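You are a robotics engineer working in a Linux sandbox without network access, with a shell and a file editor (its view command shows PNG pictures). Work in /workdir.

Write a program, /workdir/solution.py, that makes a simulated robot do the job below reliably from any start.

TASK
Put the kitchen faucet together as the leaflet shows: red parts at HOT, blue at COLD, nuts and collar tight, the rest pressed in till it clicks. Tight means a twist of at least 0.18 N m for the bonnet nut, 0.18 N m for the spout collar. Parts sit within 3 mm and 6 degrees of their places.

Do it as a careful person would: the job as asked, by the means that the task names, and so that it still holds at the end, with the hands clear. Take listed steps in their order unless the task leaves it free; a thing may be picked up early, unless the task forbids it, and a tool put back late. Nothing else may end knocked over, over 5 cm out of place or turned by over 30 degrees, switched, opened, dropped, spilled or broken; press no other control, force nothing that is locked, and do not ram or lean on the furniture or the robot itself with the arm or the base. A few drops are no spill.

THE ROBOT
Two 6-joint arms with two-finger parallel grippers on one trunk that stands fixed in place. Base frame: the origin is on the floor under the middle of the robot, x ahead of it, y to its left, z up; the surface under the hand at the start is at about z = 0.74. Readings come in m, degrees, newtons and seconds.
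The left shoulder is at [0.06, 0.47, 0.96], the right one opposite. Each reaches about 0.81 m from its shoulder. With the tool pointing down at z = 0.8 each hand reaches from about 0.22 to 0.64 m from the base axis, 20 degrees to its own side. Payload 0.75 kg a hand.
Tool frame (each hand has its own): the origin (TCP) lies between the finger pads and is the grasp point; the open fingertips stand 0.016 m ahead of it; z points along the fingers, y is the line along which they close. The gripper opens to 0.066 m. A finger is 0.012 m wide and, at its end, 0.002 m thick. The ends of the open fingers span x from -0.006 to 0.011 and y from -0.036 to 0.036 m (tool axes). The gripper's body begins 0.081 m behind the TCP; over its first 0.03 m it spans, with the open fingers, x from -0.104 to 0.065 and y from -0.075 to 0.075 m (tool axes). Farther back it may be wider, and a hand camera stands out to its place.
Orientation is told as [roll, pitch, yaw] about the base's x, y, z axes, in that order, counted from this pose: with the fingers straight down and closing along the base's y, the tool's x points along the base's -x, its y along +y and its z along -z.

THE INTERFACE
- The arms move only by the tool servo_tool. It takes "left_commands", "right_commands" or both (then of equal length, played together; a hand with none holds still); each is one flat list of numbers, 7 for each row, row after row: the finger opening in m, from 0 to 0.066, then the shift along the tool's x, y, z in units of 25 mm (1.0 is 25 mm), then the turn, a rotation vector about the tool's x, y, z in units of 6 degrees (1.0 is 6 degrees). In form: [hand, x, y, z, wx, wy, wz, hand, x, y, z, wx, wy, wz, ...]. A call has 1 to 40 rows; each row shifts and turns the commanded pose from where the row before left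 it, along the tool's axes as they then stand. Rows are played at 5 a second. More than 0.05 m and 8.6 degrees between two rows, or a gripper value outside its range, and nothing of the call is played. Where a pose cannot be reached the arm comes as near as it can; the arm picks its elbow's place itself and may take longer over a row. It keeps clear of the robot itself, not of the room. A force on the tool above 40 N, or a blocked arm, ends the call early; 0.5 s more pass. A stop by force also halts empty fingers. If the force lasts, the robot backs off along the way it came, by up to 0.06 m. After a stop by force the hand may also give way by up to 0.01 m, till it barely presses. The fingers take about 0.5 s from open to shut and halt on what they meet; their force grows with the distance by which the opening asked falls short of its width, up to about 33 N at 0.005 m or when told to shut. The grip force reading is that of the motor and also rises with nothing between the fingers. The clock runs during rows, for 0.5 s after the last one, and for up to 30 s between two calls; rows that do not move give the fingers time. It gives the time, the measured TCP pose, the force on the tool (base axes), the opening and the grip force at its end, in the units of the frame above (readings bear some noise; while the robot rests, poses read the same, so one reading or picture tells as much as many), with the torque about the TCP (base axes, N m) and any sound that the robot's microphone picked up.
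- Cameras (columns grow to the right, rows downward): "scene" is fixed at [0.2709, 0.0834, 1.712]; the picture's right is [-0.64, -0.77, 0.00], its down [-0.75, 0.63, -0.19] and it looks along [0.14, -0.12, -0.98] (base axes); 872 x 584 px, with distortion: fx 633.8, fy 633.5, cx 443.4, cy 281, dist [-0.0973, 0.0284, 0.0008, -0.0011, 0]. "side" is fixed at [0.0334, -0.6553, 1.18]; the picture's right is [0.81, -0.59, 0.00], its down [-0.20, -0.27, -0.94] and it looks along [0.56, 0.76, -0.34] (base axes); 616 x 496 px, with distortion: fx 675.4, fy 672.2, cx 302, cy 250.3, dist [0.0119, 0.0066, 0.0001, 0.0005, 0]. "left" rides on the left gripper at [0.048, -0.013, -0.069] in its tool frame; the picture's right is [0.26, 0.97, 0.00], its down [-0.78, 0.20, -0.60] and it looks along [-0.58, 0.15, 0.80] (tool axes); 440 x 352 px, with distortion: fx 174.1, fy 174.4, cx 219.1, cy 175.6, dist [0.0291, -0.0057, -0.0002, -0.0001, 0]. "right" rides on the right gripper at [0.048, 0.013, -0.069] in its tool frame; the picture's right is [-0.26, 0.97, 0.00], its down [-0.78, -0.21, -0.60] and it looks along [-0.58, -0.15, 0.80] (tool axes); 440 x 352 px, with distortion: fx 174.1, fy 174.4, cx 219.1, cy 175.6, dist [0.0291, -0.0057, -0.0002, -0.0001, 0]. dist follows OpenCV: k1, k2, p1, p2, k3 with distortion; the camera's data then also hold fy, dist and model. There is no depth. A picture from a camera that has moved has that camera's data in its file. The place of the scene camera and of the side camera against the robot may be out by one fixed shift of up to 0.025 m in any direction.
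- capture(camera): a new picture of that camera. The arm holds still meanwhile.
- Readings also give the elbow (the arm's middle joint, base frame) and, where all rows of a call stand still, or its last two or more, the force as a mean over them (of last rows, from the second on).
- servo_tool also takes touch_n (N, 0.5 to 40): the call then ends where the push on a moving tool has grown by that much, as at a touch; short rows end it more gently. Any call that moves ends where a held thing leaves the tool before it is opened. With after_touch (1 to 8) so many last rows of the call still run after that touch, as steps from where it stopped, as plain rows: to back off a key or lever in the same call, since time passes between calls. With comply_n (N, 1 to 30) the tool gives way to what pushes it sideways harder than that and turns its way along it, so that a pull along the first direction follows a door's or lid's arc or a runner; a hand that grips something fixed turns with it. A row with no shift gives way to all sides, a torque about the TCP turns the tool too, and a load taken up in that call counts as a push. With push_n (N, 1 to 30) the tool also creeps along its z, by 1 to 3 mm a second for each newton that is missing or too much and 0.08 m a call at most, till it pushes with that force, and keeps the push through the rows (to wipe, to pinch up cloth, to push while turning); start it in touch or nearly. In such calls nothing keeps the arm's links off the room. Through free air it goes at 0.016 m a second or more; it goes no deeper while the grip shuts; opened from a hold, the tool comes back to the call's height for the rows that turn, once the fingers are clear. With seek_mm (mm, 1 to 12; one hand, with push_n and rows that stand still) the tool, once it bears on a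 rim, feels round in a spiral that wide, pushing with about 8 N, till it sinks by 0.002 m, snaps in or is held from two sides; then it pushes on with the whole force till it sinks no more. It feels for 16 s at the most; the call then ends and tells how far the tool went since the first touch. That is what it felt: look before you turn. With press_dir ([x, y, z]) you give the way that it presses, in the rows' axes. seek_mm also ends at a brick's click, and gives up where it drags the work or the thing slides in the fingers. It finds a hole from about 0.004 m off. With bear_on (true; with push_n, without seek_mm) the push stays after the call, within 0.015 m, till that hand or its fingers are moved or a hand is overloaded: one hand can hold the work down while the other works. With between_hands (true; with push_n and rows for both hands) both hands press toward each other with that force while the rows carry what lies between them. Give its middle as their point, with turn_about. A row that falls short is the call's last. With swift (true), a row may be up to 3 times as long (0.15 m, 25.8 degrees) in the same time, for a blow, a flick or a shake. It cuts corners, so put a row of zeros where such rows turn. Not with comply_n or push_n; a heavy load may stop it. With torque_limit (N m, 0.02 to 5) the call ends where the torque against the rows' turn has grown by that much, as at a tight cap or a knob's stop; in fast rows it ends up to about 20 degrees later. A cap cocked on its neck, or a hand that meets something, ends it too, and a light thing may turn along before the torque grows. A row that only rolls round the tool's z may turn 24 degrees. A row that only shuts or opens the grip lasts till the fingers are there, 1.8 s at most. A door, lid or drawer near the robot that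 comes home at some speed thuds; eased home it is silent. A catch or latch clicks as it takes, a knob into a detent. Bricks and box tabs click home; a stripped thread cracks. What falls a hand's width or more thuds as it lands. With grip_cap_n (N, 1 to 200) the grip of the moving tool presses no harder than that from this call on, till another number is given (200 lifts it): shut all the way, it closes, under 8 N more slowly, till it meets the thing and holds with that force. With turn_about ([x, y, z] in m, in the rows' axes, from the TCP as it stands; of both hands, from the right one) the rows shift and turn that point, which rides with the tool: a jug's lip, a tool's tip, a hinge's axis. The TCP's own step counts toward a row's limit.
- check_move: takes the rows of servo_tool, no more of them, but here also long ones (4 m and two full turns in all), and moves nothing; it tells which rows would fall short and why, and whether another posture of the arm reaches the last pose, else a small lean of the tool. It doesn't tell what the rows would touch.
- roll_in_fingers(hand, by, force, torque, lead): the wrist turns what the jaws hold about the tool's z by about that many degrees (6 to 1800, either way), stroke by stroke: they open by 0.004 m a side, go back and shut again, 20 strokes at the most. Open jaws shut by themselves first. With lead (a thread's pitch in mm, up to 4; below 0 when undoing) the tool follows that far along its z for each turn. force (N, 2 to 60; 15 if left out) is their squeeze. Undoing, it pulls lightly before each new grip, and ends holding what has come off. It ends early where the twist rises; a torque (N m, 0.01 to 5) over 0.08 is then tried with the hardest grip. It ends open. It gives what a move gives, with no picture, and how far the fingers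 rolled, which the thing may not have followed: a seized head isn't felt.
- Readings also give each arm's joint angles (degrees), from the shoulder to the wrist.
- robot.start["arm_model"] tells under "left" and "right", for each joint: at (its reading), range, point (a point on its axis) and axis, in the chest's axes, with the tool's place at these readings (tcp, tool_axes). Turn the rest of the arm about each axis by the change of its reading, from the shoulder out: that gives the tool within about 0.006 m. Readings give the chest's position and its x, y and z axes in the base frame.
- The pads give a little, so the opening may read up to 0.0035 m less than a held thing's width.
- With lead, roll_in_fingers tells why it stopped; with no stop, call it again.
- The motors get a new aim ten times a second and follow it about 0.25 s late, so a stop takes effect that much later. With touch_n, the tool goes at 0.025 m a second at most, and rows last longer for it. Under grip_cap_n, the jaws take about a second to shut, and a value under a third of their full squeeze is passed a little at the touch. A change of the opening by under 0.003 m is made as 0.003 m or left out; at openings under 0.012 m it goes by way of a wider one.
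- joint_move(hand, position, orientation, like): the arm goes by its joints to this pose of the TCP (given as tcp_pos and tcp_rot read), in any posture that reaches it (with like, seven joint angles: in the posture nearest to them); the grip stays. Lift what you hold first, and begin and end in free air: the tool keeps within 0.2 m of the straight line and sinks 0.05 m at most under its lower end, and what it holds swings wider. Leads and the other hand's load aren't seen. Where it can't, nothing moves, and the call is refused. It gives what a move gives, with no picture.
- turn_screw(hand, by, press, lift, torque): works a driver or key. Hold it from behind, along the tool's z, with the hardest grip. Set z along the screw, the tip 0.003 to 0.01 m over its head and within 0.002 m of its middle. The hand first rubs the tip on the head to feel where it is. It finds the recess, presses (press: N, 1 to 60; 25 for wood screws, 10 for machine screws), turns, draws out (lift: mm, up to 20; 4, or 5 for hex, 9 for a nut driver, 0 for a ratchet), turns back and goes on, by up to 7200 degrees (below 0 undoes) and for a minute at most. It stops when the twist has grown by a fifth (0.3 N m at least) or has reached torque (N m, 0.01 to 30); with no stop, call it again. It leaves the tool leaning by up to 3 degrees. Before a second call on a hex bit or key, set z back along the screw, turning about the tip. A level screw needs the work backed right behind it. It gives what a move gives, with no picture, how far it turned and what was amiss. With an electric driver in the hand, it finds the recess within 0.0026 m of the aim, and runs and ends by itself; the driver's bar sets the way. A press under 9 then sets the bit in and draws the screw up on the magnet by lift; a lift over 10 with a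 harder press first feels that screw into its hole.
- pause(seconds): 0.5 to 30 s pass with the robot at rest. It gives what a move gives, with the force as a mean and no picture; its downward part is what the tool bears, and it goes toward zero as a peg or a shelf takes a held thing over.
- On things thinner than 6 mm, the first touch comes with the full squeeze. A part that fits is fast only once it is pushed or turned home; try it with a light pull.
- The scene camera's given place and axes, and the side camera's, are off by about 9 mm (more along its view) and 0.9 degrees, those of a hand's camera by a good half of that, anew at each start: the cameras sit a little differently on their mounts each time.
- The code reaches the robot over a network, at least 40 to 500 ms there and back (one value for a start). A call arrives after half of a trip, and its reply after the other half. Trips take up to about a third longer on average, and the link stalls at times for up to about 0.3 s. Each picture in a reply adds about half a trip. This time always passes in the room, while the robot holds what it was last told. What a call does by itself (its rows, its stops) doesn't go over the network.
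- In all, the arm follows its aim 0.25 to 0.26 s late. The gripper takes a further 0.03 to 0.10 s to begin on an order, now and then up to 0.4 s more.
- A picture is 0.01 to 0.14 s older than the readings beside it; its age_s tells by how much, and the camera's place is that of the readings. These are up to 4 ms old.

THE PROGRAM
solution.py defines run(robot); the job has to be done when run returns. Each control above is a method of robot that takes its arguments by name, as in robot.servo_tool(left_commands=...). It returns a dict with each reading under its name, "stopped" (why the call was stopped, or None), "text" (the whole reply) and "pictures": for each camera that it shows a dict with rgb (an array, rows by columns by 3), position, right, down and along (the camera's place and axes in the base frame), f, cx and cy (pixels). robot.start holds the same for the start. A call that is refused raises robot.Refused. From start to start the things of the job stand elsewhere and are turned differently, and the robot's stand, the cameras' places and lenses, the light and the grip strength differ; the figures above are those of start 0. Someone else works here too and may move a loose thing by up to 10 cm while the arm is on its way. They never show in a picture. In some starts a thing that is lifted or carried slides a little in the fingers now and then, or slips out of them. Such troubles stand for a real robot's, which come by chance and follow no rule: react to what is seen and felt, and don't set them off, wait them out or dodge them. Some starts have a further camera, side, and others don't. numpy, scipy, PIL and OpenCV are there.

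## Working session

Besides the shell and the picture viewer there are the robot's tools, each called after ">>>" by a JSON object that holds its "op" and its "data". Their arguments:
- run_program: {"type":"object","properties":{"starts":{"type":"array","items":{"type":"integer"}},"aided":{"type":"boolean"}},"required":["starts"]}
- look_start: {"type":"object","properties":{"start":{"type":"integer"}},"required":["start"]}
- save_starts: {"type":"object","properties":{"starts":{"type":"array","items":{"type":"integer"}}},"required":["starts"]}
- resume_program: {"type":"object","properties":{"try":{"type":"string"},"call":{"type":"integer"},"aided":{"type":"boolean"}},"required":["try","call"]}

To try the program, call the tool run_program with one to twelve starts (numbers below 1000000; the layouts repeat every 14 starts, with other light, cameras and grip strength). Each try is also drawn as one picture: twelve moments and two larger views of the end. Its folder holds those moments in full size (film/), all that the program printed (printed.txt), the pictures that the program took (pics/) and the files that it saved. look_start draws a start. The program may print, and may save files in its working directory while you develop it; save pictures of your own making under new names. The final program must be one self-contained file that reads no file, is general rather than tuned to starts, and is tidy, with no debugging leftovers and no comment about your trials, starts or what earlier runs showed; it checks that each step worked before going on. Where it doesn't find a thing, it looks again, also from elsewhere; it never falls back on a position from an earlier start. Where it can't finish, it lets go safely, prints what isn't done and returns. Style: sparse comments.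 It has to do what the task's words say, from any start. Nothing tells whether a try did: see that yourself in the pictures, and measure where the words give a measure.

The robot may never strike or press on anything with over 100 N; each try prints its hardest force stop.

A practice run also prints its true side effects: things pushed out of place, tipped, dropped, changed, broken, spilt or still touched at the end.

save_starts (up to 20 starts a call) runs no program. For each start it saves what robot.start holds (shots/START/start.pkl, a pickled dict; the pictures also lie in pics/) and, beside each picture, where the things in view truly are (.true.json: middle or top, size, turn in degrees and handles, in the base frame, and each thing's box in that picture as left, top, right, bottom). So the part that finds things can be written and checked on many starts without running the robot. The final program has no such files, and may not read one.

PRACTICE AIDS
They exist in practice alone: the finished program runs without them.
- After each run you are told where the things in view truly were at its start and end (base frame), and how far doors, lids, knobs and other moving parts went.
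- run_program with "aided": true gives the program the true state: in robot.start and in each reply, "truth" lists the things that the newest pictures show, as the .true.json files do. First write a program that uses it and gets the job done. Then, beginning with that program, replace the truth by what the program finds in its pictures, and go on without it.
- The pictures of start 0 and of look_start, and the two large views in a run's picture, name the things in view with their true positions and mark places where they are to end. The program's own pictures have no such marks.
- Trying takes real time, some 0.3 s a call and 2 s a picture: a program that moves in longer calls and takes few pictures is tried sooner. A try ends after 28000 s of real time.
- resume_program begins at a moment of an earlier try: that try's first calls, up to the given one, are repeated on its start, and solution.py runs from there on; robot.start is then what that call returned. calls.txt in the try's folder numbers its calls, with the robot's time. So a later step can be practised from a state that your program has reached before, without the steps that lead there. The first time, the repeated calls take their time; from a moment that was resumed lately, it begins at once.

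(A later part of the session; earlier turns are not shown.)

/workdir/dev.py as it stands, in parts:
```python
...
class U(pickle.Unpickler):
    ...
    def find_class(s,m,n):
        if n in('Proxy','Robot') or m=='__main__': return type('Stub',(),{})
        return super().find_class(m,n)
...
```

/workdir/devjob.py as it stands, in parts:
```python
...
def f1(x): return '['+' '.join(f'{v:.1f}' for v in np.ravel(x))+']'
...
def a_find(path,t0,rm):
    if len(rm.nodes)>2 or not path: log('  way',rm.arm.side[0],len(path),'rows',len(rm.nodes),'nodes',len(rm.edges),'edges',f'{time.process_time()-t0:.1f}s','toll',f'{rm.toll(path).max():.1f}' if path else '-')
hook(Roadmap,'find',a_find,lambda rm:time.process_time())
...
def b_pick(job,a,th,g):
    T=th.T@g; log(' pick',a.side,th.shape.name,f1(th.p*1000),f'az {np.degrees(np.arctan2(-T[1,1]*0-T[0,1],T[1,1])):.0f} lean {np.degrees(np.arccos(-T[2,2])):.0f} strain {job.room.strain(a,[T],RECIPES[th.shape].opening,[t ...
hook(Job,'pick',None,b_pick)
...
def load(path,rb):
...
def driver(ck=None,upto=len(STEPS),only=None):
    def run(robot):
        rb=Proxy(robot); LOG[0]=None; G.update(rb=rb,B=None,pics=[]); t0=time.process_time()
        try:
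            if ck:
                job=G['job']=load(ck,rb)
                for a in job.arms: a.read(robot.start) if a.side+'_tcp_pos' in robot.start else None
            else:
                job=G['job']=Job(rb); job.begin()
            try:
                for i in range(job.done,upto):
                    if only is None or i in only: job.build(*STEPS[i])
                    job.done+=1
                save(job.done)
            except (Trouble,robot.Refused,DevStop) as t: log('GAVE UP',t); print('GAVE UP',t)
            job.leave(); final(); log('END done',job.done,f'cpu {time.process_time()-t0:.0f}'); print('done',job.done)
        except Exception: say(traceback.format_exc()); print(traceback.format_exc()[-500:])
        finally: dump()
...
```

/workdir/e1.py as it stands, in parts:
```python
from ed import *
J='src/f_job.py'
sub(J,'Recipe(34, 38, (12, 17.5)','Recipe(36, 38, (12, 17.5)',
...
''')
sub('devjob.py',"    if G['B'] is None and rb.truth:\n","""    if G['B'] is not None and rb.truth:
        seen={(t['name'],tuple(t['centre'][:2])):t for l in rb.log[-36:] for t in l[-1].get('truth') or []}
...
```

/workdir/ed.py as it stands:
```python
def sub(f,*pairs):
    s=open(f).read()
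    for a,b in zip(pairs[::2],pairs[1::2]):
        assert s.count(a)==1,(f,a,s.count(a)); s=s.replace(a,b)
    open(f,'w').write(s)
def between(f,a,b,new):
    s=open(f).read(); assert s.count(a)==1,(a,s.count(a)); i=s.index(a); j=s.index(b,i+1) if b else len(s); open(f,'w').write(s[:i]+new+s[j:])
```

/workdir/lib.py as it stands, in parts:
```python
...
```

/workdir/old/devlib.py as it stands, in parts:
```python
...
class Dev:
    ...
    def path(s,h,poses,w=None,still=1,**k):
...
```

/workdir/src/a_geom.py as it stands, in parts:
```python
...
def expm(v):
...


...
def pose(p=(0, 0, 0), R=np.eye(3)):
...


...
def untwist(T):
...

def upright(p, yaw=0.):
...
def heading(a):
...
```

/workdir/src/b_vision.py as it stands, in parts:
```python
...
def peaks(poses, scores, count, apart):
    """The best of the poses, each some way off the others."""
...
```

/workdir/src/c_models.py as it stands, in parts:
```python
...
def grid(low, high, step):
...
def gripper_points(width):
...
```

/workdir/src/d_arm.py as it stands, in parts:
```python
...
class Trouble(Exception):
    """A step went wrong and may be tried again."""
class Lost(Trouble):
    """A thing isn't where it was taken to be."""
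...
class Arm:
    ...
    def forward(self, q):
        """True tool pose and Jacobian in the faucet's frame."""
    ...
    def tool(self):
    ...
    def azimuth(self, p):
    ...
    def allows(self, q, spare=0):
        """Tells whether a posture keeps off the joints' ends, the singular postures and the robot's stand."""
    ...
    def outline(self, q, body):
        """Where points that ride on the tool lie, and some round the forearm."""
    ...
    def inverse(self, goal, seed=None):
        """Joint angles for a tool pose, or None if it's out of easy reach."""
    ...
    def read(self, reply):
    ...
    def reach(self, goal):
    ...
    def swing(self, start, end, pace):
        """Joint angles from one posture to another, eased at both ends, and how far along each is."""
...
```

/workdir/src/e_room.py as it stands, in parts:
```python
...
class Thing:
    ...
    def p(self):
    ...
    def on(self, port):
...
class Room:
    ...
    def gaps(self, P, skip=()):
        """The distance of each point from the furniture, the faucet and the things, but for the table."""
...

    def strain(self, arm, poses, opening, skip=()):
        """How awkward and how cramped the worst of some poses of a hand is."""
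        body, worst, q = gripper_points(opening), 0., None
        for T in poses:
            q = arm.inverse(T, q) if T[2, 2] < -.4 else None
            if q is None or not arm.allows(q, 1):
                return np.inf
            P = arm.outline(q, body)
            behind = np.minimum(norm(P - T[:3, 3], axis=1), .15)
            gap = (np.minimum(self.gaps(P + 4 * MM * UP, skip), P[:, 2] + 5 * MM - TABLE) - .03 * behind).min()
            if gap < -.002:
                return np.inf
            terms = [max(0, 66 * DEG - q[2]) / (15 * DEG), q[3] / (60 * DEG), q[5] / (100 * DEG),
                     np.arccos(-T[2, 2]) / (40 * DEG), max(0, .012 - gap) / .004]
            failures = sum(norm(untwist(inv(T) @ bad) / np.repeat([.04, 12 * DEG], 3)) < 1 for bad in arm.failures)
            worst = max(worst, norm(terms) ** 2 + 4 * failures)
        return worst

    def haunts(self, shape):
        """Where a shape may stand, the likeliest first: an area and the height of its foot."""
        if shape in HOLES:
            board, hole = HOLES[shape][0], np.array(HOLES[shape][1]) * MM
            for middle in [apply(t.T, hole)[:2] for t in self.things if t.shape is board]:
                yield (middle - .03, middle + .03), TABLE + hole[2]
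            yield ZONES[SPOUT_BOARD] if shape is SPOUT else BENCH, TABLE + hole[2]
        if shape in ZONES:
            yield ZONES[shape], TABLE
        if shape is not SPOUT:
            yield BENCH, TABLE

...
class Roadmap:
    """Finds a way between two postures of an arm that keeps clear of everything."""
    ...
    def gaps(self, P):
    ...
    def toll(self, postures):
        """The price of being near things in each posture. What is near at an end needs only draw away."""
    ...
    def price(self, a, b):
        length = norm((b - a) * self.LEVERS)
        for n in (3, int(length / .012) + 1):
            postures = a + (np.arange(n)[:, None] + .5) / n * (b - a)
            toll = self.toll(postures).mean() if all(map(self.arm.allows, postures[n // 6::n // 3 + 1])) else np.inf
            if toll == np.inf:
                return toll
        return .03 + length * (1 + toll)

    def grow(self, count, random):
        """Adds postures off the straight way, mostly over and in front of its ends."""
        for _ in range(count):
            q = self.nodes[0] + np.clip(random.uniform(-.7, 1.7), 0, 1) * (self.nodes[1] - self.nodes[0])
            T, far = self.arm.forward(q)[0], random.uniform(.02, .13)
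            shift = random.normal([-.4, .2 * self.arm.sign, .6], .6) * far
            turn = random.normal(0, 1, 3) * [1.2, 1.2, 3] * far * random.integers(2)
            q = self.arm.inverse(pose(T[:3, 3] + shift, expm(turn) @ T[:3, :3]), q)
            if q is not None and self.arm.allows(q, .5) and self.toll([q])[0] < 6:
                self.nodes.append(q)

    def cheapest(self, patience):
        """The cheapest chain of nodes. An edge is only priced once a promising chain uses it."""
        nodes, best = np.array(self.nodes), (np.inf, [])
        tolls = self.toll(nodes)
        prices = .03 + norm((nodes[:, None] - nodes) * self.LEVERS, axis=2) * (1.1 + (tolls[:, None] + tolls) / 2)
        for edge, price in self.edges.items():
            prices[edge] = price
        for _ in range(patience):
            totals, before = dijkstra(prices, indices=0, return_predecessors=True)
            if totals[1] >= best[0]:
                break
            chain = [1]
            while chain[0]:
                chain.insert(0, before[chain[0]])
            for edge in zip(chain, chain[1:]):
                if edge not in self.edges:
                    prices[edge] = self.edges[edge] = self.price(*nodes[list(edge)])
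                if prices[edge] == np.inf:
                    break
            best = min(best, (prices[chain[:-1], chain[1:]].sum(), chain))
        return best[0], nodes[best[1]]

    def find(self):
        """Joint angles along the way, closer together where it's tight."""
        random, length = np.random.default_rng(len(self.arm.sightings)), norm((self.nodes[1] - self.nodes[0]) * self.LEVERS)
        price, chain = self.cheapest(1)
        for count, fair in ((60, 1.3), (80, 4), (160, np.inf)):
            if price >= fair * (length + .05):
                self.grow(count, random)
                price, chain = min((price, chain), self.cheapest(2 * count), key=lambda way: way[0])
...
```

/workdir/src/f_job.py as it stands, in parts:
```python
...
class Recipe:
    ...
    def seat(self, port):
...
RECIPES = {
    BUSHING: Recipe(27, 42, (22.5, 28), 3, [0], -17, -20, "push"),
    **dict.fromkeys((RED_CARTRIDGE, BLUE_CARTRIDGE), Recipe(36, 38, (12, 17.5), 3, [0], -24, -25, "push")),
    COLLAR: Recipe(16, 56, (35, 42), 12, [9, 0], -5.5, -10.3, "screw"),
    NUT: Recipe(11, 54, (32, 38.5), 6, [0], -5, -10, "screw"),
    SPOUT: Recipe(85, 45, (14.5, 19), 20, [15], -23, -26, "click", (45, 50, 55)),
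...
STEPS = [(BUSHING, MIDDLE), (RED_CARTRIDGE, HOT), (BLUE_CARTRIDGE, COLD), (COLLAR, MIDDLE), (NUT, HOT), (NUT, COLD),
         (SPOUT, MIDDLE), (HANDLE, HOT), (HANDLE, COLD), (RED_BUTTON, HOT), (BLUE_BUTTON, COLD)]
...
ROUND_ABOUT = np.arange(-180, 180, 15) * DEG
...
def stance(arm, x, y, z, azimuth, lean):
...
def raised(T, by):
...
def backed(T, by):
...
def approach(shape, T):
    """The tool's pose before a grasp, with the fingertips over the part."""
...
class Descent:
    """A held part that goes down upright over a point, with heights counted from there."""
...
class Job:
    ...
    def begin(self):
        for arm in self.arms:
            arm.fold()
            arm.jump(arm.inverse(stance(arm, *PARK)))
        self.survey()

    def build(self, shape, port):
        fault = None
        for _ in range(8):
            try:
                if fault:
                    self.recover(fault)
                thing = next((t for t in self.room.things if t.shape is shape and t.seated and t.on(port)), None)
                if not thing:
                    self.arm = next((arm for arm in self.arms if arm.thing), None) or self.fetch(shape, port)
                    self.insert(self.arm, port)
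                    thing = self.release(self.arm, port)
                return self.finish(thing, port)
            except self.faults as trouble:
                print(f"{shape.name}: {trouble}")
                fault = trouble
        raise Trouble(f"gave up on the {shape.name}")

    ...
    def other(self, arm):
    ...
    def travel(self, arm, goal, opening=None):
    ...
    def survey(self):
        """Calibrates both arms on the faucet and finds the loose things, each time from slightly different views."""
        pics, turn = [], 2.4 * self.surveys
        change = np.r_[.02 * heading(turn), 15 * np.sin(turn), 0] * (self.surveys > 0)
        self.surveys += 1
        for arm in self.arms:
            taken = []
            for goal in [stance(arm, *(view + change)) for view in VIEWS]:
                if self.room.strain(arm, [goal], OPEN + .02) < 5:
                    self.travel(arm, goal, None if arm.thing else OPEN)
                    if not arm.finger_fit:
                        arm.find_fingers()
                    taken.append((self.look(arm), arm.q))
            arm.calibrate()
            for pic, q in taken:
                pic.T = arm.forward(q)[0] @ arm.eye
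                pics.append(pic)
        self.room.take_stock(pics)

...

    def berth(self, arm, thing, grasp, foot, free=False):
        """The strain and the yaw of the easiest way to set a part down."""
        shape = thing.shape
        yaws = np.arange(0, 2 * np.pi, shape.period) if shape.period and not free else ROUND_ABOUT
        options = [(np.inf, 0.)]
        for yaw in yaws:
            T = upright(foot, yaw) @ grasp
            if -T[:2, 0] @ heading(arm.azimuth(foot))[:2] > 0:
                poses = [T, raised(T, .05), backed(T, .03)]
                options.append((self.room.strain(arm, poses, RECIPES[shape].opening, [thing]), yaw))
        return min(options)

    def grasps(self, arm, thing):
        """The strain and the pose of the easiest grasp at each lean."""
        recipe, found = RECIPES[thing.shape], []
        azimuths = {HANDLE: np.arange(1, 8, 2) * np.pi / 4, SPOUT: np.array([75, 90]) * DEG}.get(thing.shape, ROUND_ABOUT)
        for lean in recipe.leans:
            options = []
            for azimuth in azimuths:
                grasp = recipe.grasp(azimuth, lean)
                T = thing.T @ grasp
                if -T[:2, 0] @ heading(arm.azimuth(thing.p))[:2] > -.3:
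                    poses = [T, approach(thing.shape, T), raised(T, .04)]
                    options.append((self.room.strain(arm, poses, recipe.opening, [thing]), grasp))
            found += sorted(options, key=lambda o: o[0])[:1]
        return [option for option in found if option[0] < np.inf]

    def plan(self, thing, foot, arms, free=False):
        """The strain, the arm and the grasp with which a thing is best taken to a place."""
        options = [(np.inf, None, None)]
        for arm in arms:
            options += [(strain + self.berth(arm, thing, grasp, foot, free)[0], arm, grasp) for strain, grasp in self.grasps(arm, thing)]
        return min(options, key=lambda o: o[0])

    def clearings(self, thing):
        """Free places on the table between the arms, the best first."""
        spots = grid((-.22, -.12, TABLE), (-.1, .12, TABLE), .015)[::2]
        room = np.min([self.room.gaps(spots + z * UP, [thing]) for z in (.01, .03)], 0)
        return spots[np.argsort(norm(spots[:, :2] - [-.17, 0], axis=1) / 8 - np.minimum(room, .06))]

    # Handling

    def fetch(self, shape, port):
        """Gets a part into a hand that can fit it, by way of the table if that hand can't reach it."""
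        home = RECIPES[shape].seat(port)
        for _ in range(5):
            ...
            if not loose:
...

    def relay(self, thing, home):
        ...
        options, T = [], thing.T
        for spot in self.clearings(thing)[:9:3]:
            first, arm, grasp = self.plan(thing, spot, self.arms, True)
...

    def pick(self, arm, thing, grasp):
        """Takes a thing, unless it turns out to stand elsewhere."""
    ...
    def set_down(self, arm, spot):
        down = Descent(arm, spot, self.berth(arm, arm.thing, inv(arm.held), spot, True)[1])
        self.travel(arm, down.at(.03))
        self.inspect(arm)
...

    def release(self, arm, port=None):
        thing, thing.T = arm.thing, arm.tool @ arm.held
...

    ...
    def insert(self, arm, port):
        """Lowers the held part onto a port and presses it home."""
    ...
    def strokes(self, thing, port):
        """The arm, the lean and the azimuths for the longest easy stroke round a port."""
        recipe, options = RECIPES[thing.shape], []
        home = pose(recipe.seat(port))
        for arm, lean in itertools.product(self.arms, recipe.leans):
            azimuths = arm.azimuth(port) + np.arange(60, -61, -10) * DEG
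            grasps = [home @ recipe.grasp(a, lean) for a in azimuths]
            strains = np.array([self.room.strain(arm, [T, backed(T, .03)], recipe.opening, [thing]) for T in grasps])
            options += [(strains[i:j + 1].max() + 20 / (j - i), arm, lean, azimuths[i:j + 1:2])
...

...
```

```bash
cd /workdir && python - <<'E'
from ed import *
f='src/e_room.py'
sub(f,'''    def strain(self, arm, poses, opening, skip=()):
        """How awkward and how cramped the worst of some poses of a hand is."""
        body, worst, q = gripper_points(opening), 0., None
''','''    def strain(self, arm, poses, body, skip=(), bound=np.inf):
        """How awkward and how cramped the worst of some poses of a hand is. From the bound on it counts as endless."""
        worst, q = 0., None
''')
between(f,'''            P = arm.outline(q, body)
            behind''','    def haunts(','''            strain = norm([max(0, 66 * DEG - q[2]) / (15 * DEG), q[3] / (60 * DEG), q[5] / (100 * DEG), np.arccos(-T[2, 2]) / (40 * DEG)]) ** 2
            strain += 4 * sum(norm(untwist(inv(T) @ bad) / np.repeat([.04, 12 * DEG], 3)) < 1 for bad in arm.failures)
            if strain < bound:
                P = arm.outline(q, body)
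                behind = np.minimum(norm(P - T[:3, 3], axis=1), .15)
                gap = (np.minimum(self.gaps(P + 4 * MM * UP, skip), P[:, 2] + 5 * MM - TABLE) - .03 * behind).min()
                strain += (max(0, .012 - gap) / .004) ** 2 if gap > -.002 else np.inf
            if strain >= bound:
                return np.inf
            worst = max(worst, strain)
        return worst

    def easiest(self, arm, thing, options):
        """The least strain, and its choice, among pairs of a choice and the poses that a hand takes for it round a thing."""
        facing = lambda option: -option[1][0][:3, 0] @ heading(arm.azimuth(option[1][0][:3, 3]))
        best, body = (np.inf, None), gripper_points(RECIPES[thing.shape].opening)
        for choice, poses in sorted((o for o in options if facing(o) > -.2), key=facing, reverse=True):
            best = min(best, (self.strain(arm, poses, body, [thing], best[0]), choice), key=lambda b: b[0])
        return best

    def clearings(self, thing):
        """Free places on the table between the arms, some way apart, the best first."""
        spots = grid((-.22, -.14, TABLE), (-.1, .14, TABLE), .015)[::2]
        free = np.min([self.gaps(spots + z * UP, [thing]) for z in (.01, .03)], 0)
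        merit = np.minimum(free, .06) - norm(spots[:, :2] - [-.17, 0], axis=1) / 8
        return [T[:3, 3] for T in peaks(np.array([pose(p) for p in spots]), merit, 6, .04)]

''')
f='src/f_job.py'
between(f,'    def berth(','    # Handling','''    def berth(self, arm, thing, grasp, foot, free=False):
        """The strain and the yaw of the easiest way to set a part down."""
        yaws = np.arange(0, 2 * np.pi, thing.shape.period) if thing.shape.period and not free else ROUND_ABOUT
        ends = [(yaw, upright(foot, yaw) @ grasp) for yaw in yaws]
        return self.room.easiest(arm, thing, [(yaw, [T, raised(T, .05), backed(T, .03)]) for yaw, T in ends])

    def grasps(self, arm, thing):
        """The strain and the pose of the easiest grasp at each lean."""
        shape, recipe = thing.shape, RECIPES[thing.shape]
        azimuths = {HANDLE: np.arange(1, 8, 2) * np.pi / 4, SPOUT: np.array([75, 90]) * DEG}.get(shape, ROUND_ABOUT)
        for lean in recipe.leans:
            ends = [(grasp, thing.T @ grasp) for grasp in (recipe.grasp(azimuth, lean) for azimuth in azimuths)]
            yield self.room.easiest(arm, thing, [(grasp, [T, approach(shape, T), raised(T, .04)]) for grasp, T in ends])

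    def plan(self, thing, foot, free=False):
        """The strain, the arm and the grasp with which a thing is best taken to a place."""
        best = np.inf, None, None
        for strain, arm, grasp in sorted(((s, arm, g) for arm in self.arms for s, g in self.grasps(arm, thing)), key=lambda o: o[0]):
            if strain < best[0]:
                best = min(best, (strain + self.berth(arm, thing, grasp, foot, free)[0], arm, grasp), key=lambda o: o[0])
        return best

    def effort(self, thing, T, home, later):
        """The strain of taking a thing home from a pose, with some further things in the way."""
        before = self.room.things, thing.T
        self.room.things, thing.T = self.room.things + later, T
        strain = self.plan(thing, home)[0]
        self.room.things, thing.T = before
        return strain

    def relay(self, thing, home, later=()):
        """A plan to stand a thing where it's easier to take, if that's worth it."""
        best, plan = self.effort(thing, thing.T, home, list(later)), None
        for spot in self.room.clearings(thing):
            if best < 7:
                break
            first, arm, grasp = self.plan(thing, spot, True)
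            if first + 3 < best:
                T = upright(spot, self.berth(arm, thing, grasp, spot, True)[1])
                strain = first + 2 + self.effort(thing, T, home, list(later))
                if strain < best:
                    best, plan = strain, (arm, grasp, spot)
        return plan

''')
between(f,'    def fetch(','    def pick(','''    def choose(self, shape, port):
        loose = [t for t in self.room.things if t.shape is shape and not t.seated]
        if not loose:
            raise Lost(f"no {shape.name} in sight")
        return max(loose, key=lambda t: t.on(port) + t.p[1] * port[1])

    def stage(self, shape, port, later=()):
        """Moves a part across the table till a hand that can fit it can also take it."""
        for _ in range(4):
            thing = self.choose(shape, port)
            plan = shape is not SPOUT and self.relay(thing, RECIPES[shape].seat(port), later)
            if not plan:
                break
            arm, grasp, spot = plan
            if self.pick(arm, thing, grasp):
                self.set_down(arm, spot)
        return thing

    def fetch(self, shape, port):
        """Gets a part into a hand. What the spout will bar the way to is moved beforehand."""
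        if shape is SPOUT:
            for step in STEPS[self.done + 1:]:
                self.stage(*step, [Thing(SPOUT, upright(RECIPES[SPOUT].seat(port)))])
        for _ in range(4):
            thing = self.stage(shape, port)
            _, arm, grasp = self.plan(thing, RECIPES[shape].seat(port))
            if not arm:
                raise Lost(f"the {shape.name} is out of reach")
            if self.pick(arm, thing, grasp):
                return arm
        raise Trouble(f"couldn't get hold of the {shape.name}")

''')
s=open(f).read().replace('self.clearings(','self.room.clearings('); open(f,'w').write(s)
sub(f,'self.room.strain(arm, [goal], OPEN + .02) < 5','self.room.strain(arm, [goal], gripper_points(OPEN + .02)) < 5',
'self.room.strain(arm, [T, backed(T, .03)], recipe.opening, [thing])','self.room.strain(arm, [T, backed(T, .03)], body, [thing])',
'''        home = pose(recipe.seat(port))
''','''        home, body = pose(recipe.seat(port)), gripper_points(recipe.opening)
''',
'''        down = Descent(arm, spot, self.berth(arm, arm.thing, inv(arm.held), spot, True)[1])
''','''        yaw = self.berth(arm, arm.thing, inv(arm.held), spot, True)[1]
        if yaw is None:
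            raise Trouble(f"no room to put the {arm.thing.shape.name} down")
        down = Descent(arm, spot, yaw)
''',
'''                    self.arm = next((arm for arm in self.arms if arm.thing), None) or self.fetch(shape, port)
''','''                    for arm in self.arms:
                        if arm.thing and arm.thing.shape is not shape:
                            self.put_aside(arm)
                    self.arm = next((arm for arm in self.arms if arm.thing), None) or self.fetch(shape, port)
''',
'''            self.set_down(arm, self.room.clearings(arm.thing)[0])
            raise''','''            self.put_aside(arm)
            raise''',
'''                    self.set_down(arm, self.room.clearings(arm.thing)[0])
''','''                    self.put_aside(arm)
''',
'''    def release(self, arm, port=None):''','''    def put_aside(self, arm):
        strain = lambda spot: self.berth(arm, arm.thing, inv(arm.held), spot, True)[0]
        self.set_down(arm, min(self.room.clearings(arm.thing)[:4], key=strain))

    def release(self, arm, port=None):''')
sub('devjob.py','job.room.strain(a,[T],RECIPES[th.shape].opening,[th])','job.room.strain(a,[T],gripper_points(RECIPES[th.shape].opening),[th])')
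E
cat > t49.py <<'E'
from devjob import *
class R: pass
job=load('runs/027_start42/ck_7.pkl',R())
hs=[t for t in job.room.things if t.shape is HANDLE]; job.room.things.remove(hs[1]); th=hs[0]
if len(sys.argv)>1: RECIPES[HANDLE].leans=np.array(eval(sys.argv[1]))*DEG
for x in (-.095,-.12,-.15,-.18,-.21,-.24):
    row=[]
    for y in np.arange(.15,-.16,-.03):
        v=[]
        for yaw in (0,30,60):
            th.T=upright([x,y,TABLE],yaw*DEG); v.append(job.plan(th,np.array([-.17,.1*np.sign(y+1e-6),TABLE]),True)[0])
        row.append('/'.join(f'{a:2.0f}' if a<99 else ' X' for a in v))
    print(x,' '.join(row),flush=True)
E
time python t49.py; python t49.py "(0,10,20,28,35,42,50,58)"
```

```text
-0.095  4/ 3/ 3  5/ 1/ 1  6/ 2/ 3  6/ 3/ 4  X/ X/ X  X/ X/ X  X/ X/ X  6/ 5/ 3  6/ 3/ 1  5/ 1/ 0  3/ 1/ 1
-0.12  1/ 1/ 0  0/ 0/ 0  0/ 1/ 3  2/ 1/ 3  X/ X/ X  X/ X/ X  X/ X/ X  2/ 3/ 1  0/ 3/ 1  0/ 0/ 0  0/ 0/ 0
-0.15  0/ 0/ 0  0/ 0/ 0  1/ 0/ 1  2/ 1/ 2  3/ 4/ 9  X/ 7/ 7  2/ 9/ 4  2/ 2/ 1  1/ 1/ 0  0/ 0/ 0  0/ 0/ 0
-0.18  0/ 0/ 0  0/ 0/ 0  1/ 0/ 1  1/ 1/ 0  1/ 2/ 0  1/ 1/ 1  1/ 0/ 3  1/ 0/ 1  1/ 1/ 0  0/ 0/ 0  0/ 0/ 0
-0.21  0/ 0/ 0  0/ 0/ 0  0/ 0/ 0  1/ 0/ 0  1/ 0/ 0  0/ 1/ 0  1/ 0/ 0  1/ 0/ 0  0/ 0/ 0  0/ 0/ 0  0/ 0/ 0
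-0.24  0/ 0/ 0  0/ 0/ 0  0/ 0/ 0  0/ 1/ 0  0/ 1/ 0  0/ 0/ 0  0/ 0/ 0  0/ 0/ 0  0/ 0/ 0  0/ 0/ 0  0/ 0/ 0
-0.095  4/ 3/ 3  5/ 1/ 1  6/ 2/ 3  6/ 3/ 4  X/ X/ X  X/ X/ X  X/ X/ X  6/ 5/ 3  6/ 3/ 1  5/ 1/ 0  3/ 1/ 1
-0.12  1/ 1/ 0  0/ 0/ 0  0/ 1/ 3  2/ 1/ 3  X/ X/ X  X/17/16  X/ X/ X  2/ 3/ 1  0/ 3/ 1  0/ 0/ 0  0/ 0/ 0
-0.15  0/ 0/ 0  0/ 0/ 0  1/ 0/ 1  2/ 1/ 2  3/ 4/ 9  X/ 7/ 7  2/ 8/ 4  2/ 2/ 1  1/ 1/ 0  0/ 0/ 0  0/ 0/ 0
-0.18  0/ 0/ 0  0/ 0/ 0  1/ 0/ 1  1/ 1/ 0  1/ 2/ 0  1/ 1/ 1  1/ 0/ 3  1/ 0/ 1  1/ 1/ 0  0/ 0/ 0  0/ 0/ 0
-0.21  0/ 0/ 0  0/ 0/ 0  0/ 0/ 0  1/ 0/ 0  1/ 0/ 0  0/ 1/ 0  1/ 0/ 0  1/ 0/ 0  0/ 0/ 0  0/ 0/ 0  0/ 0/ 0
-0.24  0/ 0/ 0  0/ 0/ 0  0/ 0/ 0  0/ 1/ 0  0/ 1/ 0  0/ 0/ 0  0/ 0/ 0  0/ 0/ 0  0/ 0/ 0  0/ 0/ 0  0/ 0/ 0
real	0m52.601s
user	0m52.341s
sys	0m0.054s
```

```bash
cd /workdir && cat > t48.py <<'E'
from devjob import *
class R: pass
V=len(sys.argv)>4
def go(job,arm,goal,opening=None):
    t0=time.process_time(); q=arm.reach(goal)
    rm=Roadmap(job.room,arm,q,max(arm.width,opening or 0),job.other(arm)); path=rm.find()
    if not path: arm.failures.append(goal); raise Trouble('no way')
    g=min(rm.gaps(arm.outline(x,rm.body)).min()*1000 for x in path); toll=rm.toll(path).max()
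    if V or toll>3: print('     way',arm.side[0],len(path),'rows',len(rm.nodes),'nodes',len(rm.edges),'edges',f'{time.process_time()-t0:.1f}s','ends',f1([e[1].min()*1000 for e in rm.ends]),'min',f1(g),'toll',f1(toll))
    arm.q=q
    if opening: arm.width=opening
def pick(job,arm,thing,grasp):
    shape=thing.shape; r=RECIPES[shape]; T=thing.T@grasp
    print(f' {arm.side[0]}:{shape.name.split()[0][:3]+shape.name.split()[-1][:3]}',np.round(thing.p[:2]*1000).astype(int),f'L{np.degrees(np.arccos(-T[2,2])):.0f} s{job.room.strain(arm,[T,approach(shape,T),raised(T,.04)],gripper_points(r.opening),[thing]):.1f}',end='')
    job.travel(arm,approach(shape,T),r.opening)
    arm.q=arm.reach(raised(T,.062 if shape is SPOUT else .04)); arm.thing,arm.held,arm.width=thing,inv(grasp),np.mean(r.widths); return True
def leave(job,arm,end):
    th=arm.thing; th.T=end@arm.held; arm.thing=None; arm.width=RECIPES[th.shape].opening; arm.q=arm.reach(backed(end,.03)); return th
def set_down(job,arm,spot):
    s,yaw=job.berth(arm,arm.thing,inv(arm.held),spot,True); d=Descent(arm,spot,yaw); job.travel(arm,d.at(.03)); leave(job,arm,d.at(0)); print(f'+{s:.1f} DOWN',end='')
Job.go,Job.pick,Job.set_down=go,pick,set_down
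def step(job,shape,port):
    r=RECIPES[shape]; arm=job.fetch(shape,port); s,yaw=job.berth(arm,arm.thing,inv(arm.held),r.seat(port)); print(f'+{s:.1f}',end='')
    d=Descent(arm,port+PORT_TOP*UP,yaw); job.travel(arm,d.at(job.room.top(port)-PORT_TOP+.018))
    if shape is SPOUT: job.go(job.other(arm),stance(job.other(arm),*WATCH),OPEN)
    th=leave(job,arm,d.at(r.home)); th.seated=True
    if r.finish=='screw':
        a,lean,az=job.strokes(th,port); print(' S',a.side[0],round(lean/DEG),np.degrees(az[[0,-1]]).round().astype(int),end='')
        job.travel(a,backed(pose(th.p)@r.grasp(az[0],lean),.03),r.opening)
    th.fitted=True; print(';',end='')
if __name__=='__main__':
    for s in sys.argv[2].split(','):
        k=int(sys.argv[1]); job=load(f'runs/027_start{s}/ck_{k}.pkl',R()); print('start',s); t0=time.process_time()
        for i in range(k,int(sys.argv[3]) if len(sys.argv)>3 else 11):
            job.done=i
            try: step(job,*STEPS[i])
            except Trouble as t: print('\n   TROUBLE',i,t)
        print(f'\n cpu {time.process_time()-t0:.0f}',flush=True)
E
nproc; (python t48.py 0 40,41,42,43,44,45 > /tmp/a.txt 2>&1 &  python t48.py 0 46,47,48,49,50,51 > /tmp/b.txt 2>&1; wait); cat /tmp/a.txt /tmp/b.txt | tr -s ' ' | sed 's/\[ /[/g'
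```

```text
2
start 40
 r:spobus [-72 -242] L28 s6.5 way r 36 rows 44 nodes 138 edges 1.6s ends [65.7 28.3] min [14.8] toll [3.6]
+3.1; l:redcar [-104 237] L20 s0.3+0.7; l:blucar [-49 233] L0 s0.0+0.0 DOWN r:blucar [-127 52] L20 s0.4+1.2; l:spocol [-100 -24] L28 s0.9+1.4 S l 28 [-16 -76]; l:bonnut [-102 130] L20 s0.9+0.3 S l 20 [11 -89]; r:bonnut [-201 8] L20 s0.7+1.0 S r 0 [100 0]; l:blubut [46 227] L0 s3.8+0.1 DOWN r:spospo [75 -194] L45 s2.9+2.0; l:crohan [-178 -85] L20 s0.5+0.3 way l 34 rows 38 nodes 106 edges 1.8s ends [22.5 20.9] min [15.0] toll [3.5]
; r:crohan [-152 -189] L20 s0.5+0.3; l:redbut [0 229] L10 s3.8+2.0; r:blubut [-167 7] L20 s0.4+1.4;
 cpu 65
start 41
 r:spobus [-57 -276] L28 s6.7+3.1; l:redcar [-159 277] L10 s0.1+0.8; l:blucar [-103 280] L10 s0.1+0.1 DOWN r:blucar [-220 -37] L20 s0.3+0.7; r:spocol [-178 36] L28 s0.5+1.6 S l 28 [-16 -76]; l:bonnut [-116 170] L20 s0.7+0.3 S l 20 [11 -89]; r:bonnut [-93 21] L20 s1.5+0.3 S r 20 [69 -11]; l:blubut [-8 277] L0 s3.3+0.4 DOWN r:spospo [82 -213] L45 s2.9+2.0; l:crohan [-114 -88] L28 s2.3+0.5; r:crohan [-138 -170] L20 s0.4+0.3; l:redbut [-54 278] L10 s3.8+1.9; r:blubut [-167 -7] L20 s0.5+1.4;
 cpu 75
start 42
 r:spobus [-87 -247] L28 s6.6+3.2; l:redcar [-80 197] L10 s0.1+0.6; l:blucar [-32 223] L0 s0.0+0.0 DOWN r:blucar [-220 111] L20 s0.9+0.8; l:spocol [-220 -28] L28 s1.1+1.1 S l 28 [-17 -77]; l:bonnut [-220 197] L10 s0.5+0.5 S l 20 [20 -100]; r:bonnut [-163 52] L20 s0.8+0.7 S r 10 [79 -1]; r:crohan [-94 3] L28 s2.1+0.5 DOWN l:blubut [52 269] L0 s3.1+0.5 DOWN r:spospo [65 -216] L45 s3.0+3.6; l:crohan [-167 37] L28 s1.8+0.5; r:crohan [-147 -122] L20 s0.7+0.3; l:redbut [12 247] L10 s3.6+1.5; r:blubut [-220 -37] L20 s0.5+1.4;
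 cpu 71
start 43
 r:spobus [-104 -261] L28 s7.2 way r 38 rows 46 nodes 139 edges 1.6s ends [69.4 27.9] min [9.9] toll [6.3]
+3.0; l:redcar [-104 259] L10 s0.1+0.7; l:blucar [-49 252] L10 s0.1+0.3 DOWN r:blucar [-113 -7] L20 s0.3+0.8; r:spocol [-179 21] L28 s0.5+1.5 S l 28 [-16 -76]; l:bonnut [-86 142] L20 s1.2+0.3 S l 20 [21 -99]; r:bonnut [-159 131] L35 s1.7+1.4 S r 10 [89 -11]; l:blubut [45 240] L0 s3.6+0.0 DOWN r:spospo [45 -217] L45 s3.1+3.4; l:crohan [-169 -67] L20 s0.7+0.3; r:crohan [-178 -157] L20 s0.3+0.3; l:redbut [-1 245] L10 s4.0+1.7; r:blubut [-167 22] L20 s0.4+1.4;
 cpu 69
start 44
 r:spobus [-84 -229] L28 s6.5+3.2; l:redcar [-90 249] L10 s0.1+0.6; l:blucar [-35 250] L10 s0.1+0.1 DOWN r:blucar [-220 -37] L20 s0.3+1.0; l:spocol [-190 38] L28 s1.3+1.0 S l 28 [-16 -76]; l:bonnut [-172 261] L10 s0.5+0.5 S l 20 [21 -99]; r:bonnut [-217 108] L20 s1.2+1.1 S r 10 [99 -21]; r:crohan [-125 -84] L10 s0.2+0.3 DOWN l:blubut [60 252] L0 s3.4+0.3 DOWN r:spospo [70 -215] L45 s3.0+4.0; l:crohan [-167 37] L28 s1.9+0.5; r:crohan [-166 -204] L20 s1.1+0.3; l:redbut [14 251] L10 s3.8+1.4; r:blubut [-220 -37] L20 s0.4+1.4;
 cpu 69
start 45
 r:spobus [-105 -240] L28 s7.0 way r 41 rows 45 nodes 140 edges 1.7s ends [61.1 28.1] min [10.4] toll [6.0]
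+2.8; l:redcar [-100 219] L10 s0.1+0.8; l:blucar [-48 237] L0 s0.0+0.0 DOWN r:blucar [-180 7] L28 s0.5+1.9; l:spocol [-91 88] L28 s1.4+1.2 S l 28 [-16 -76]; l:bonnut [-185 196] L10 s0.4+0.6 S l 20 [11 -89]; r:bonnut [-101 23] L28 s1.6+1.4 S r 0 [99 59]; l:blubut [42 267] L0 s3.2+0.0 DOWN r:spospo [41 -187] L45 s3.1+3.1; l:crohan [-206 -79] L20 s0.6+0.3; r:crohan [-195 -225] L10 s0.3+1.3; l:redbut [-1 252] L10 s3.8+1.8; r:blubut [-167 7] L20 s0.4+1.4;
 cpu 68
start 46
 r:spobus [-110 -285] L28 s7.1 way r 40 rows 45 nodes 139 edges 1.7s ends [65.7 28.4] min [11.4] toll [5.4]
+2.9; l:redcar [-83 263] L10 s0.1+0.8; l:blucar [-28 261] L0 s0.0+0.0 DOWN r:blucar [-153 37] L20 s0.3+0.7; l:spocol [-89 156] L28 s1.6+1.2 S l 28 [-16 -76]; l:bonnut [-155 243] L10 s0.4+0.6 S l 20 [11 -89]; r:bonnut [-235 27] L10 s0.3+0.8 S r 10 [89 -11]; r:crohan [-125 -53] L10 s0.2+0.2 DOWN l:blubut [67 257] L10 s4.5+0.1 DOWN r:spospo [32 -220] L45 s3.2+3.4; l:crohan [-167 37] L28 s1.9+0.5; r:crohan [-190 -234] L20 s1.6+0.3; l:redbut [22 258] L10 s4.0+1.8; r:blubut [-220 -37] L20 s0.4+1.4;
 cpu 81
start 47
 r:spobus [-113 -250] L28 s6.9+3.0; l:redcar [-111 230] L10 s0.1+0.7; l:blucar [-56 236] L0 s0.0+0.0 DOWN r:blucar [-220 -7] L10 s0.1+1.1; r:spocol [-179 59] L35 s0.8+0.8 S l 28 [-16 -76]; l:bonnut [-201 245] L10 s0.4+0.5 S l 20 [21 -99]; r:bonnut [-195 146] L35 s1.6+1.6 S r 10 [89 -11]; r:crohan [-96 45] L28 s0.9+0.5 DOWN l:blubut [38 247] L0 s3.3+0.0 DOWN r:spospo [34 -209] L46 s3.4+3.6; l:crohan [-180 22] L35 s2.6+0.8; r:crohan [-151 -63] L20 s1.3+0.3; l:redbut [-8 241] L10 s3.9+1.6; r:blubut [-220 111] L20 s0.7+1.4
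 TROUBLE 10 no way

 cpu 87
start 48
 r:spobus [-59 -300] L28 s6.8+2.8; l:redcar [-85 250] L20 s0.3+0.7; l:blucar [-30 244] L0 s0.0+0.0 DOWN r:blucar [-193 7] L10 s0.1+0.8; r:spocol [-100 62] L35 s1.5+0.8 S r 28 [77 17]; l:bonnut [-79 135] L20 s2.1+0.3 S l 20 [11 -89]; r:bonnut [-220 86] L20 s0.7+0.3 S r 20 [80 0]; l:blubut [64 234] L10 s4.0+0.1 DOWN r:spospo [68 -213] L46 s3.1+2.1; l:crohan [-138 -65] L42 s2.4+1.2; r:crohan [-170 -180] L20 s1.1+0.3; l:redbut [18 238] L20 s4.6+1.4; r:blubut [-167 22] L20 s0.4+1.4;
 cpu 66
start 49
 r:spobus [-110 -240] L28 s7.0 way r 31 rows 44 nodes 142 edges 1.7s ends [69.1 28.0] min [10.2] toll [6.1]
+3.1; l:redcar [-94 275] L20 s0.3+0.7; l:blucar [-39 264] L0 s0.0+0.0 DOWN r:blucar [-207 52] L20 s0.3+0.8; l:spocol [-213 -29] L28 s0.5+1.3 S l 28 [-16 -76]; l:bonnut [-114 153] L20 s0.7+0.3 S l 20 [12 -88]; r:bonnut [-120 73] L28 s1.0+1.0 S r 10 [89 -11]; l:blubut [54 245] L0 s3.7+0.0 DOWN r:spospo [42 -224] L45 s3.3+3.7; l:crohan [-132 -46] L28 s2.2+0.5; r:crohan [-203 -148] L20 s0.6+0.3; l:redbut [9 253] L10 s3.7+2.1; r:blubut [-193 22] L20 s0.4+1.4;
 cpu 75
start 50
 r:spobus [-165 -274] L0 s3.1+0.0 DOWN l:spobus [-113 -66] L28 s0.5+2.9; l:redcar [-95 279] L10 s0.1+0.8; l:blucar [-39 280] L28 s1.7+1.6 DOWN r:blucar [-127 -111] L20 s0.3+0.7; r:spocol [-114 119] L42 s1.1+1.1 S l 28 [-16 -76]; l:bonnut [-160 188] L10 s0.4+0.7 S l 20 [11 -89]; r:bonnut [-220 46] L20 s0.8+0.3 S r 20 [89 -11]; l:crohan [-94 13] L20 s1.9+0.3 DOWN l:blubut [55 283] L0 s8.1+0.0 DOWN
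 TROUBLE 6 the spout is out of reach
 l:crohan [-220 37] L20 s0.3+0.3; r:crohan [-202 -61] L20 s0.3+0.3; l:redbut [10 281] L28 s6.4+1.8; r:blubut [-140 81] L28 s0.7+1.8;
 cpu 92
start 51
 r:spobus [-110 -235] L28 s6.7+2.9; l:redcar [-94 256] L10 s0.1+0.7; l:blucar [-39 254] L0 s0.0+0.0 DOWN r:blucar [-193 22] L28 s0.5+2.0; l:spocol [-104 16] L28 s1.0+1.2 S l 28 [-17 -77]; l:bonnut [-172 136] L10 s0.4+0.6 S l 20 [10 -90]; l:bonnut [-82 128] L20 s1.6+0.9 DOWN r:bonnut [-167 22] L28 s1.3+1.5 S r 0 [99 59]; l:blubut [56 252] L0 s3.9+0.0 DOWN r:spospo [38 -188] L45 s3.2+3.3; l:crohan [-167 -71] L20 s1.5+0.3; r:crohan [-208 -219] L10 s0.2+1.6; l:redbut [10 252] L10 s4.0+1.8; r:blubut [-167 22] L20 s0.4+1.4;
 cpu 89
```

```bash
cd /workdir && cat > t50.py <<'E'
import sys; sys.argv=sys.argv[:1]
from t48 import *
import t48
job=load(f'runs/027_start47/ck_6.pkl',R())
for i in range(6,11):
    job.done=i
    try: step(job,*STEPS[i])
    except Trouble as t:
        for a in job.arms:
            print(a.side,f1(a.tool[:3,3]*1000),f1(np.degrees(a.q)),a.thing and a.thing.shape.name,[f1(T[:3,3]*1000) for T in a.failures])
            for T in a.failures:
                q=a.inverse(T); print(f1(np.degrees(q)),a.allows(q,1),a.allows(a.q,1)); rm=Roadmap(job.room,a,q,a.width,job.other(a)); rm.find(); print(len(rm.nodes),len(rm.edges),sum(v<np.inf for v in rm.edges.values()),[e[1].min() for e in rm.ends])
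                print('from start',[round(v,2) for k,v in rm.edges.items() if k[0]==0][:30]); print('to end',[round(v,2) for k,v in rm.edges.items() if k[1]==1][:30])
E
python t50.py
```

```text
 r:crohan [-96  45] L28 s0.9+0.5 DOWN l:blubut [ 38 247] L0 s3.3+0.0 DOWN r:spospo [  34 -209] L46 s3.3+3.7; l:crohan [-180   22] L35 s2.5+0.8; r:crohan [-151  -63] L20 s1.3+0.3; l:redbut [ -8 241] L10 s3.9+1.7; r:blubut [-220  111] L20 s0.7+1.4     way r 46 rows 95 nodes 308 edges 3.9s ends [40.0 18.0] min [6.6] toll [8.6]
;
```

```bash
cd /workdir && python - <<'E'
from ed import *
f='src/e_room.py'
between(f,'    def grow(self',None,'''    def grow(self, count, random):
        """Adds postures round and between the ends, mostly over and in front of them."""
        a, b = (self.arm.forward(q)[0][:3, 3] for q in self.nodes[:2])
        for _ in range(count):
            shares = np.clip(random.uniform(-.7, 1.7) + random.normal(0, 1, 3) * random.integers(2), 0, 1)
            q, far = self.nodes[0] + shares.mean() * (self.nodes[1] - self.nodes[0]), random.uniform(.02, .15)
            shift = random.normal([-.4, .2 * self.arm.sign, .5], .6) * far
            turn = random.normal(0, 1, 3) * [1.2, 1.2, 3] * far * random.integers(2)
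            q = self.arm.inverse(pose(a + shares * (b - a) + shift, expm(turn) @ self.arm.forward(q)[0][:3, :3]), q)
            if q is not None and self.arm.allows(q, .5) and self.toll([q])[0] < 6:
                self.nodes.append(q)

    def cheapest(self, among, caution, patience):
        """The cheapest chain among some nodes. An edge is only priced once a promising chain uses it."""
        nodes, best = np.array(self.nodes)[among], (np.inf, [])
        lengths, tolls = norm((nodes[:, None] - nodes) * self.LEVERS, axis=2), self.toll(nodes)
        prices = .03 + lengths * (1 + caution * lengths + (tolls[:, None] + tolls) / 2)
        for _ in range(patience):
            totals, before = dijkstra(prices, indices=0, return_predecessors=True)
            if totals[1] >= best[0]:
                break
            chain = [1]
            while chain[0]:
                chain.insert(0, before[chain[0]])
            for i, j in zip(chain, chain[1:]):
                if (among[i], among[j]) not in self.edges:
                    self.edges[among[i], among[j]] = self.price(nodes[i], nodes[j])
                prices[i, j] = self.edges[among[i], among[j]]
                if prices[i, j] == np.inf:
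                    break
            best = min(best, (prices[chain[:-1], chain[1:]].sum(), [among[i] for i in chain]))
        return best

    def find(self):
        """Joint angles along the way, closer together where it's tight."""
        random, length = np.random.default_rng(len(self.arm.sightings)), norm((self.nodes[1] - self.nodes[0]) * self.LEVERS)
        best = self.cheapest([0, 1], 0, 1)
        for count, fair in ((80, 1.3), (120, 2.5), (250, np.inf)):
            if best[0] >= fair * (length + .05):
                self.grow(count, random)
                chain = self.cheapest(list(range(len(self.nodes))), 6, count)[1]
                best = min(best, self.cheapest([0, 1, *chain[1:-1]], 0, 30))
        legs = [(self.nodes[i], self.nodes[j]) for i, j in zip(best[1], best[1][1:])]
        paces = [.035 / np.sqrt(1 + min(self.toll(np.linspace(a, b, 7)).max(), 8)) for a, b in legs]
        return [q for (a, b), pace in zip(legs, paces) for q in self.arm.swing(a, b, pace)[0]]
''')
sub(f,'''    def clearings(self, thing):
        """Free places on the table between the arms, some way apart, the best first."""''','''    def clearings(self, thing, side):
        """Free places on the table between the arms, some way apart, the best first. Side is a y to tend to."""''',
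'''[-.17, 0], axis=1)''','''[-.17, side / 2], axis=1)''')
sub('src/f_job.py','in self.room.clearings(thing):','in self.room.clearings(thing, home[1]):','self.room.clearings(arm.thing)[:4]','self.room.clearings(arm.thing, arm.sign * .1)[:4]')
E
python t50.py; (python t48.py 0 40,41,42,43,44,45 > /tmp/a.txt 2>&1 &  python t48.py 0 46,47,48,49,50,51 > /tmp/b.txt 2>&1; wait); cat /tmp/a.txt /tmp/b.txt | tr -s ' ' | sed 's/\[ /[/g' | grep -oE "start .*|cpu .*|TROUBLE.*|[lr]:[a-z]* [^:]* way .*|DOWN [lr]:blu[a-z]* [^;:]*;|[lr]:blubut [^;:]*;"
```

```text
 r:crohan [-96  45] L28 s0.9+0.5 DOWN l:blubut [ 38 247] L0 s3.3+0.0 DOWN r:spospo [  34 -209] L46 s3.3+3.7; l:crohan [-167   52] L20 s1.2+0.3; r:crohan [-151  -63] L20 s1.3+0.3; l:redbut [ -8 241] L10 s3.9+1.7; r:blubut [-220  -22] L20 s0.4+1.4;start 40
r:spobus [-72 -242] L28 s6.5 way r 27 rows 61 nodes 51 edges 1.2s ends [65.7 28.3] min [14.6] toll [3.7]
DOWN r:blucar [-127 52] L20 s0.4+1.2;
r:blubut [-167 7] L20 s0.4+1.4;
cpu 61
start 41
r:spobus [-57 -276] L28 s6.7+3.1 way r 22 rows 72 nodes 16 edges 0.9s ends [14.8 18.0] min [15.3] toll [3.4]
r:blucar [-193 -52] L20 s0.3+0.7 way r 18 rows 2 nodes 1 edges 0.1s ends [40.0 18.0] min [8.4] toll [3.1]
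r:blubut [-193 -37] L20 s0.4+1.4;
cpu 69
start 42
r:spobus [-87 -247] L28 s6.6 way r 27 rows 62 nodes 47 edges 1.3s ends [69.1 28.5] min [12.1] toll [5.0]
l:blucar [-32 223] L20 s0.3 way l 22 rows 69 nodes 10 edges 1.0s ends [25.8 30.0] min [16.1] toll [3.0]
DOWN r:blucar [-153 -52] L20 s0.3+0.8;
r:crohan [-94 3] L28 s2.1 way r 20 rows 57 nodes 8 edges 0.7s ends [14.1 22.8] min [12.5] toll [3.9]
r:blubut [-180 -37] L20 s0.5+1.4;
cpu 70
start 43
r:spobus [-104 -261] L28 s7.2+3.0 way r 24 rows 64 nodes 29 edges 1.0s ends [19.5 18.0] min [14.9] toll [3.6]
DOWN r:blucar [-113 -7] L20 s0.3+0.8;
r:blubut [-167 22] L20 s0.4+1.4;
cpu 65
start 44
r:spobus [-84 -229] L28 s6.5 way r 28 rows 62 nodes 37 edges 1.2s ends [69.5 28.2] min [10.8] toll [5.8]
DOWN r:blucar [-207 -52] L20 s0.3+1.0;
r:blubut [-220 -52] L20 s0.4+1.4;
cpu 66
start 45
r:spobus [-105 -240] L28 s7.0+2.8 way r 25 rows 61 nodes 23 edges 1.0s ends [19.5 18.0] min [15.2] toll [3.4]
DOWN r:blucar [-180 7] L28 s0.5+1.9;
r:blubut [-167 7] L20 s0.4+1.4;
cpu 70
start 46
DOWN r:blucar [-220 -52] L20 s0.3+0.7;
r:blubut [-220 -52] L20 s0.4+1.4;
cpu 75
start 47
l:blucar [-56 236] L0 s0.0 way l 25 rows 71 nodes 6 edges 0.9s ends [25.5 30.0] min [13.1] toll [4.4]
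DOWN r:blucar [-220 -7] L10 s0.1+1.1;
r:crohan [-96 45] L28 s0.9 way r 27 rows 54 nodes 12 edges 0.9s ends [13.7 25.0] min [8.8] toll [6.8]
r:spospo [34 -209] L46 s3.4+3.6 way r 19 rows 65 nodes 10 edges 0.9s ends [8.5 7.0] min [7.0] toll [3.8]
r:blubut [-220 -22] L20 s0.4+1.4;
cpu 73
start 48
r:spobus [-59 -300] L28 s6.8 way r 27 rows 67 nodes 18 edges 0.9s ends [65.9 24.2] min [14.1] toll [4.0]
DOWN r:blucar [-207 -7] L10 s0.1+0.8;
r:spospo [68 -213] L46 s3.1 way r 33 rows 71 nodes 34 edges 1.6s ends [264.2 36.5] min [13.0] toll [4.5]
r:blubut [-207 -7] L20 s0.4+1.4;
cpu 59
start 49
r:spobus [-110 -240] L28 s7.0+3.1 way r 23 rows 64 nodes 13 edges 0.8s ends [19.5 18.0] min [15.3] toll [3.4]
l:blucar [-39 264] L0 s0.0 way l 16 rows 73 nodes 3 edges 0.6s ends [16.4 26.0] min [9.2] toll [3.9]
DOWN r:blucar [-207 52] L20 s0.3+0.8;
l:blubut [54 245] L10 s3.9 way l 28 rows 59 nodes 6 edges 0.7s ends [30.6 30.0] min [16.0] toll [3.1]
r:blubut [-220 -37] L20 s0.4+1.4;
cpu 72
start 50
DOWN r:blucar [-127 -111] L20 s0.3+0.7;
l:blubut [55 283] L28 s7.0 way l 35 rows 58 nodes 17 edges 1.0s ends [16.6 30.0] min [10.4] toll [6.0]
TROUBLE 6 the spout is out of reach
r:blubut [-113 -66] L20 s0.4+1.4;
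cpu 82
start 51
l:blucar [-39 254] L0 s0.0 way l 20 rows 71 nodes 6 edges 0.8s ends [25.3 30.0] min [13.8] toll [4.1]
DOWN r:blucar [-193 22] L28 s0.5+2.0;
r:blubut [-167 22] L20 s0.4+1.4;
cpu 86
```

```bash
cd /workdir && python - <<'E'
from ed import *
sub('src/e_room.py','''            toll = self.toll(postures).mean() if all(map(self.arm.allows, postures[n // 6::n // 3 + 1])) else np.inf
            if toll == np.inf:
                return toll
        return .03 + length * (1 + toll)
''','''            tolls = self.toll(postures)
            if tolls.max() == np.inf or not all(map(self.arm.allows, postures[n // 6::n // 3 + 1])):
                return np.inf
        return .03 + length * (1 + tolls.mean()) + .05 * tolls.max()
''')
E
cat > build.sh <<'E'
#!/bin/sh
cd /workdir && cat src/*.py > solution.py && python -c "import ast;ast.parse(open('solution.py').read())" && wc -l solution.py
E
cat > stub.sh <<'E'
#!/bin/sh
cd /workdir && printf "import sys; sys.path.insert(0,'/workdir')\nfrom devjob import *\nrun=driver($1)\n" > solution.py
E
chmod +x build.sh stub.sh; ./stub.sh; cat solution.py; python -m pyflakes --version 2>/dev/null; python t48.py 0 47 | tr -s ' ' | sed 's/\[ /[/g'
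```

```text
import sys; sys.path.insert(0,'/workdir')
from devjob import *
run=driver()
start 47
 r:spobus [-113 -250] L28 s6.9+3.0; l:redcar [-111 230] L10 s0.1+0.7; l:blucar [-56 236] L0 s0.0+0.0 DOWN r:blucar [-220 -7] L10 s0.1+1.1; r:spocol [-179 59] L35 s0.8+0.8 S l 28 [-16 -76]; l:bonnut [-201 245] L10 s0.4+0.5 S l 20 [21 -99]; r:bonnut [-195 146] L35 s1.6+1.6 S r 10 [89 -11]; r:crohan [-96 45] L28 s0.9+0.5 DOWN l:blubut [38 247] L0 s3.3+0.0 DOWN r:spospo [34 -209] L46 s3.4+3.6; l:crohan [-167 52] L20 s1.2+0.3; r:crohan [-151 -63] L20 s1.3+0.3; l:redbut [-8 241] L10 s3.9+1.6; r:blubut [-220 -22] L20 s0.4+1.4;
 cpu 75
```

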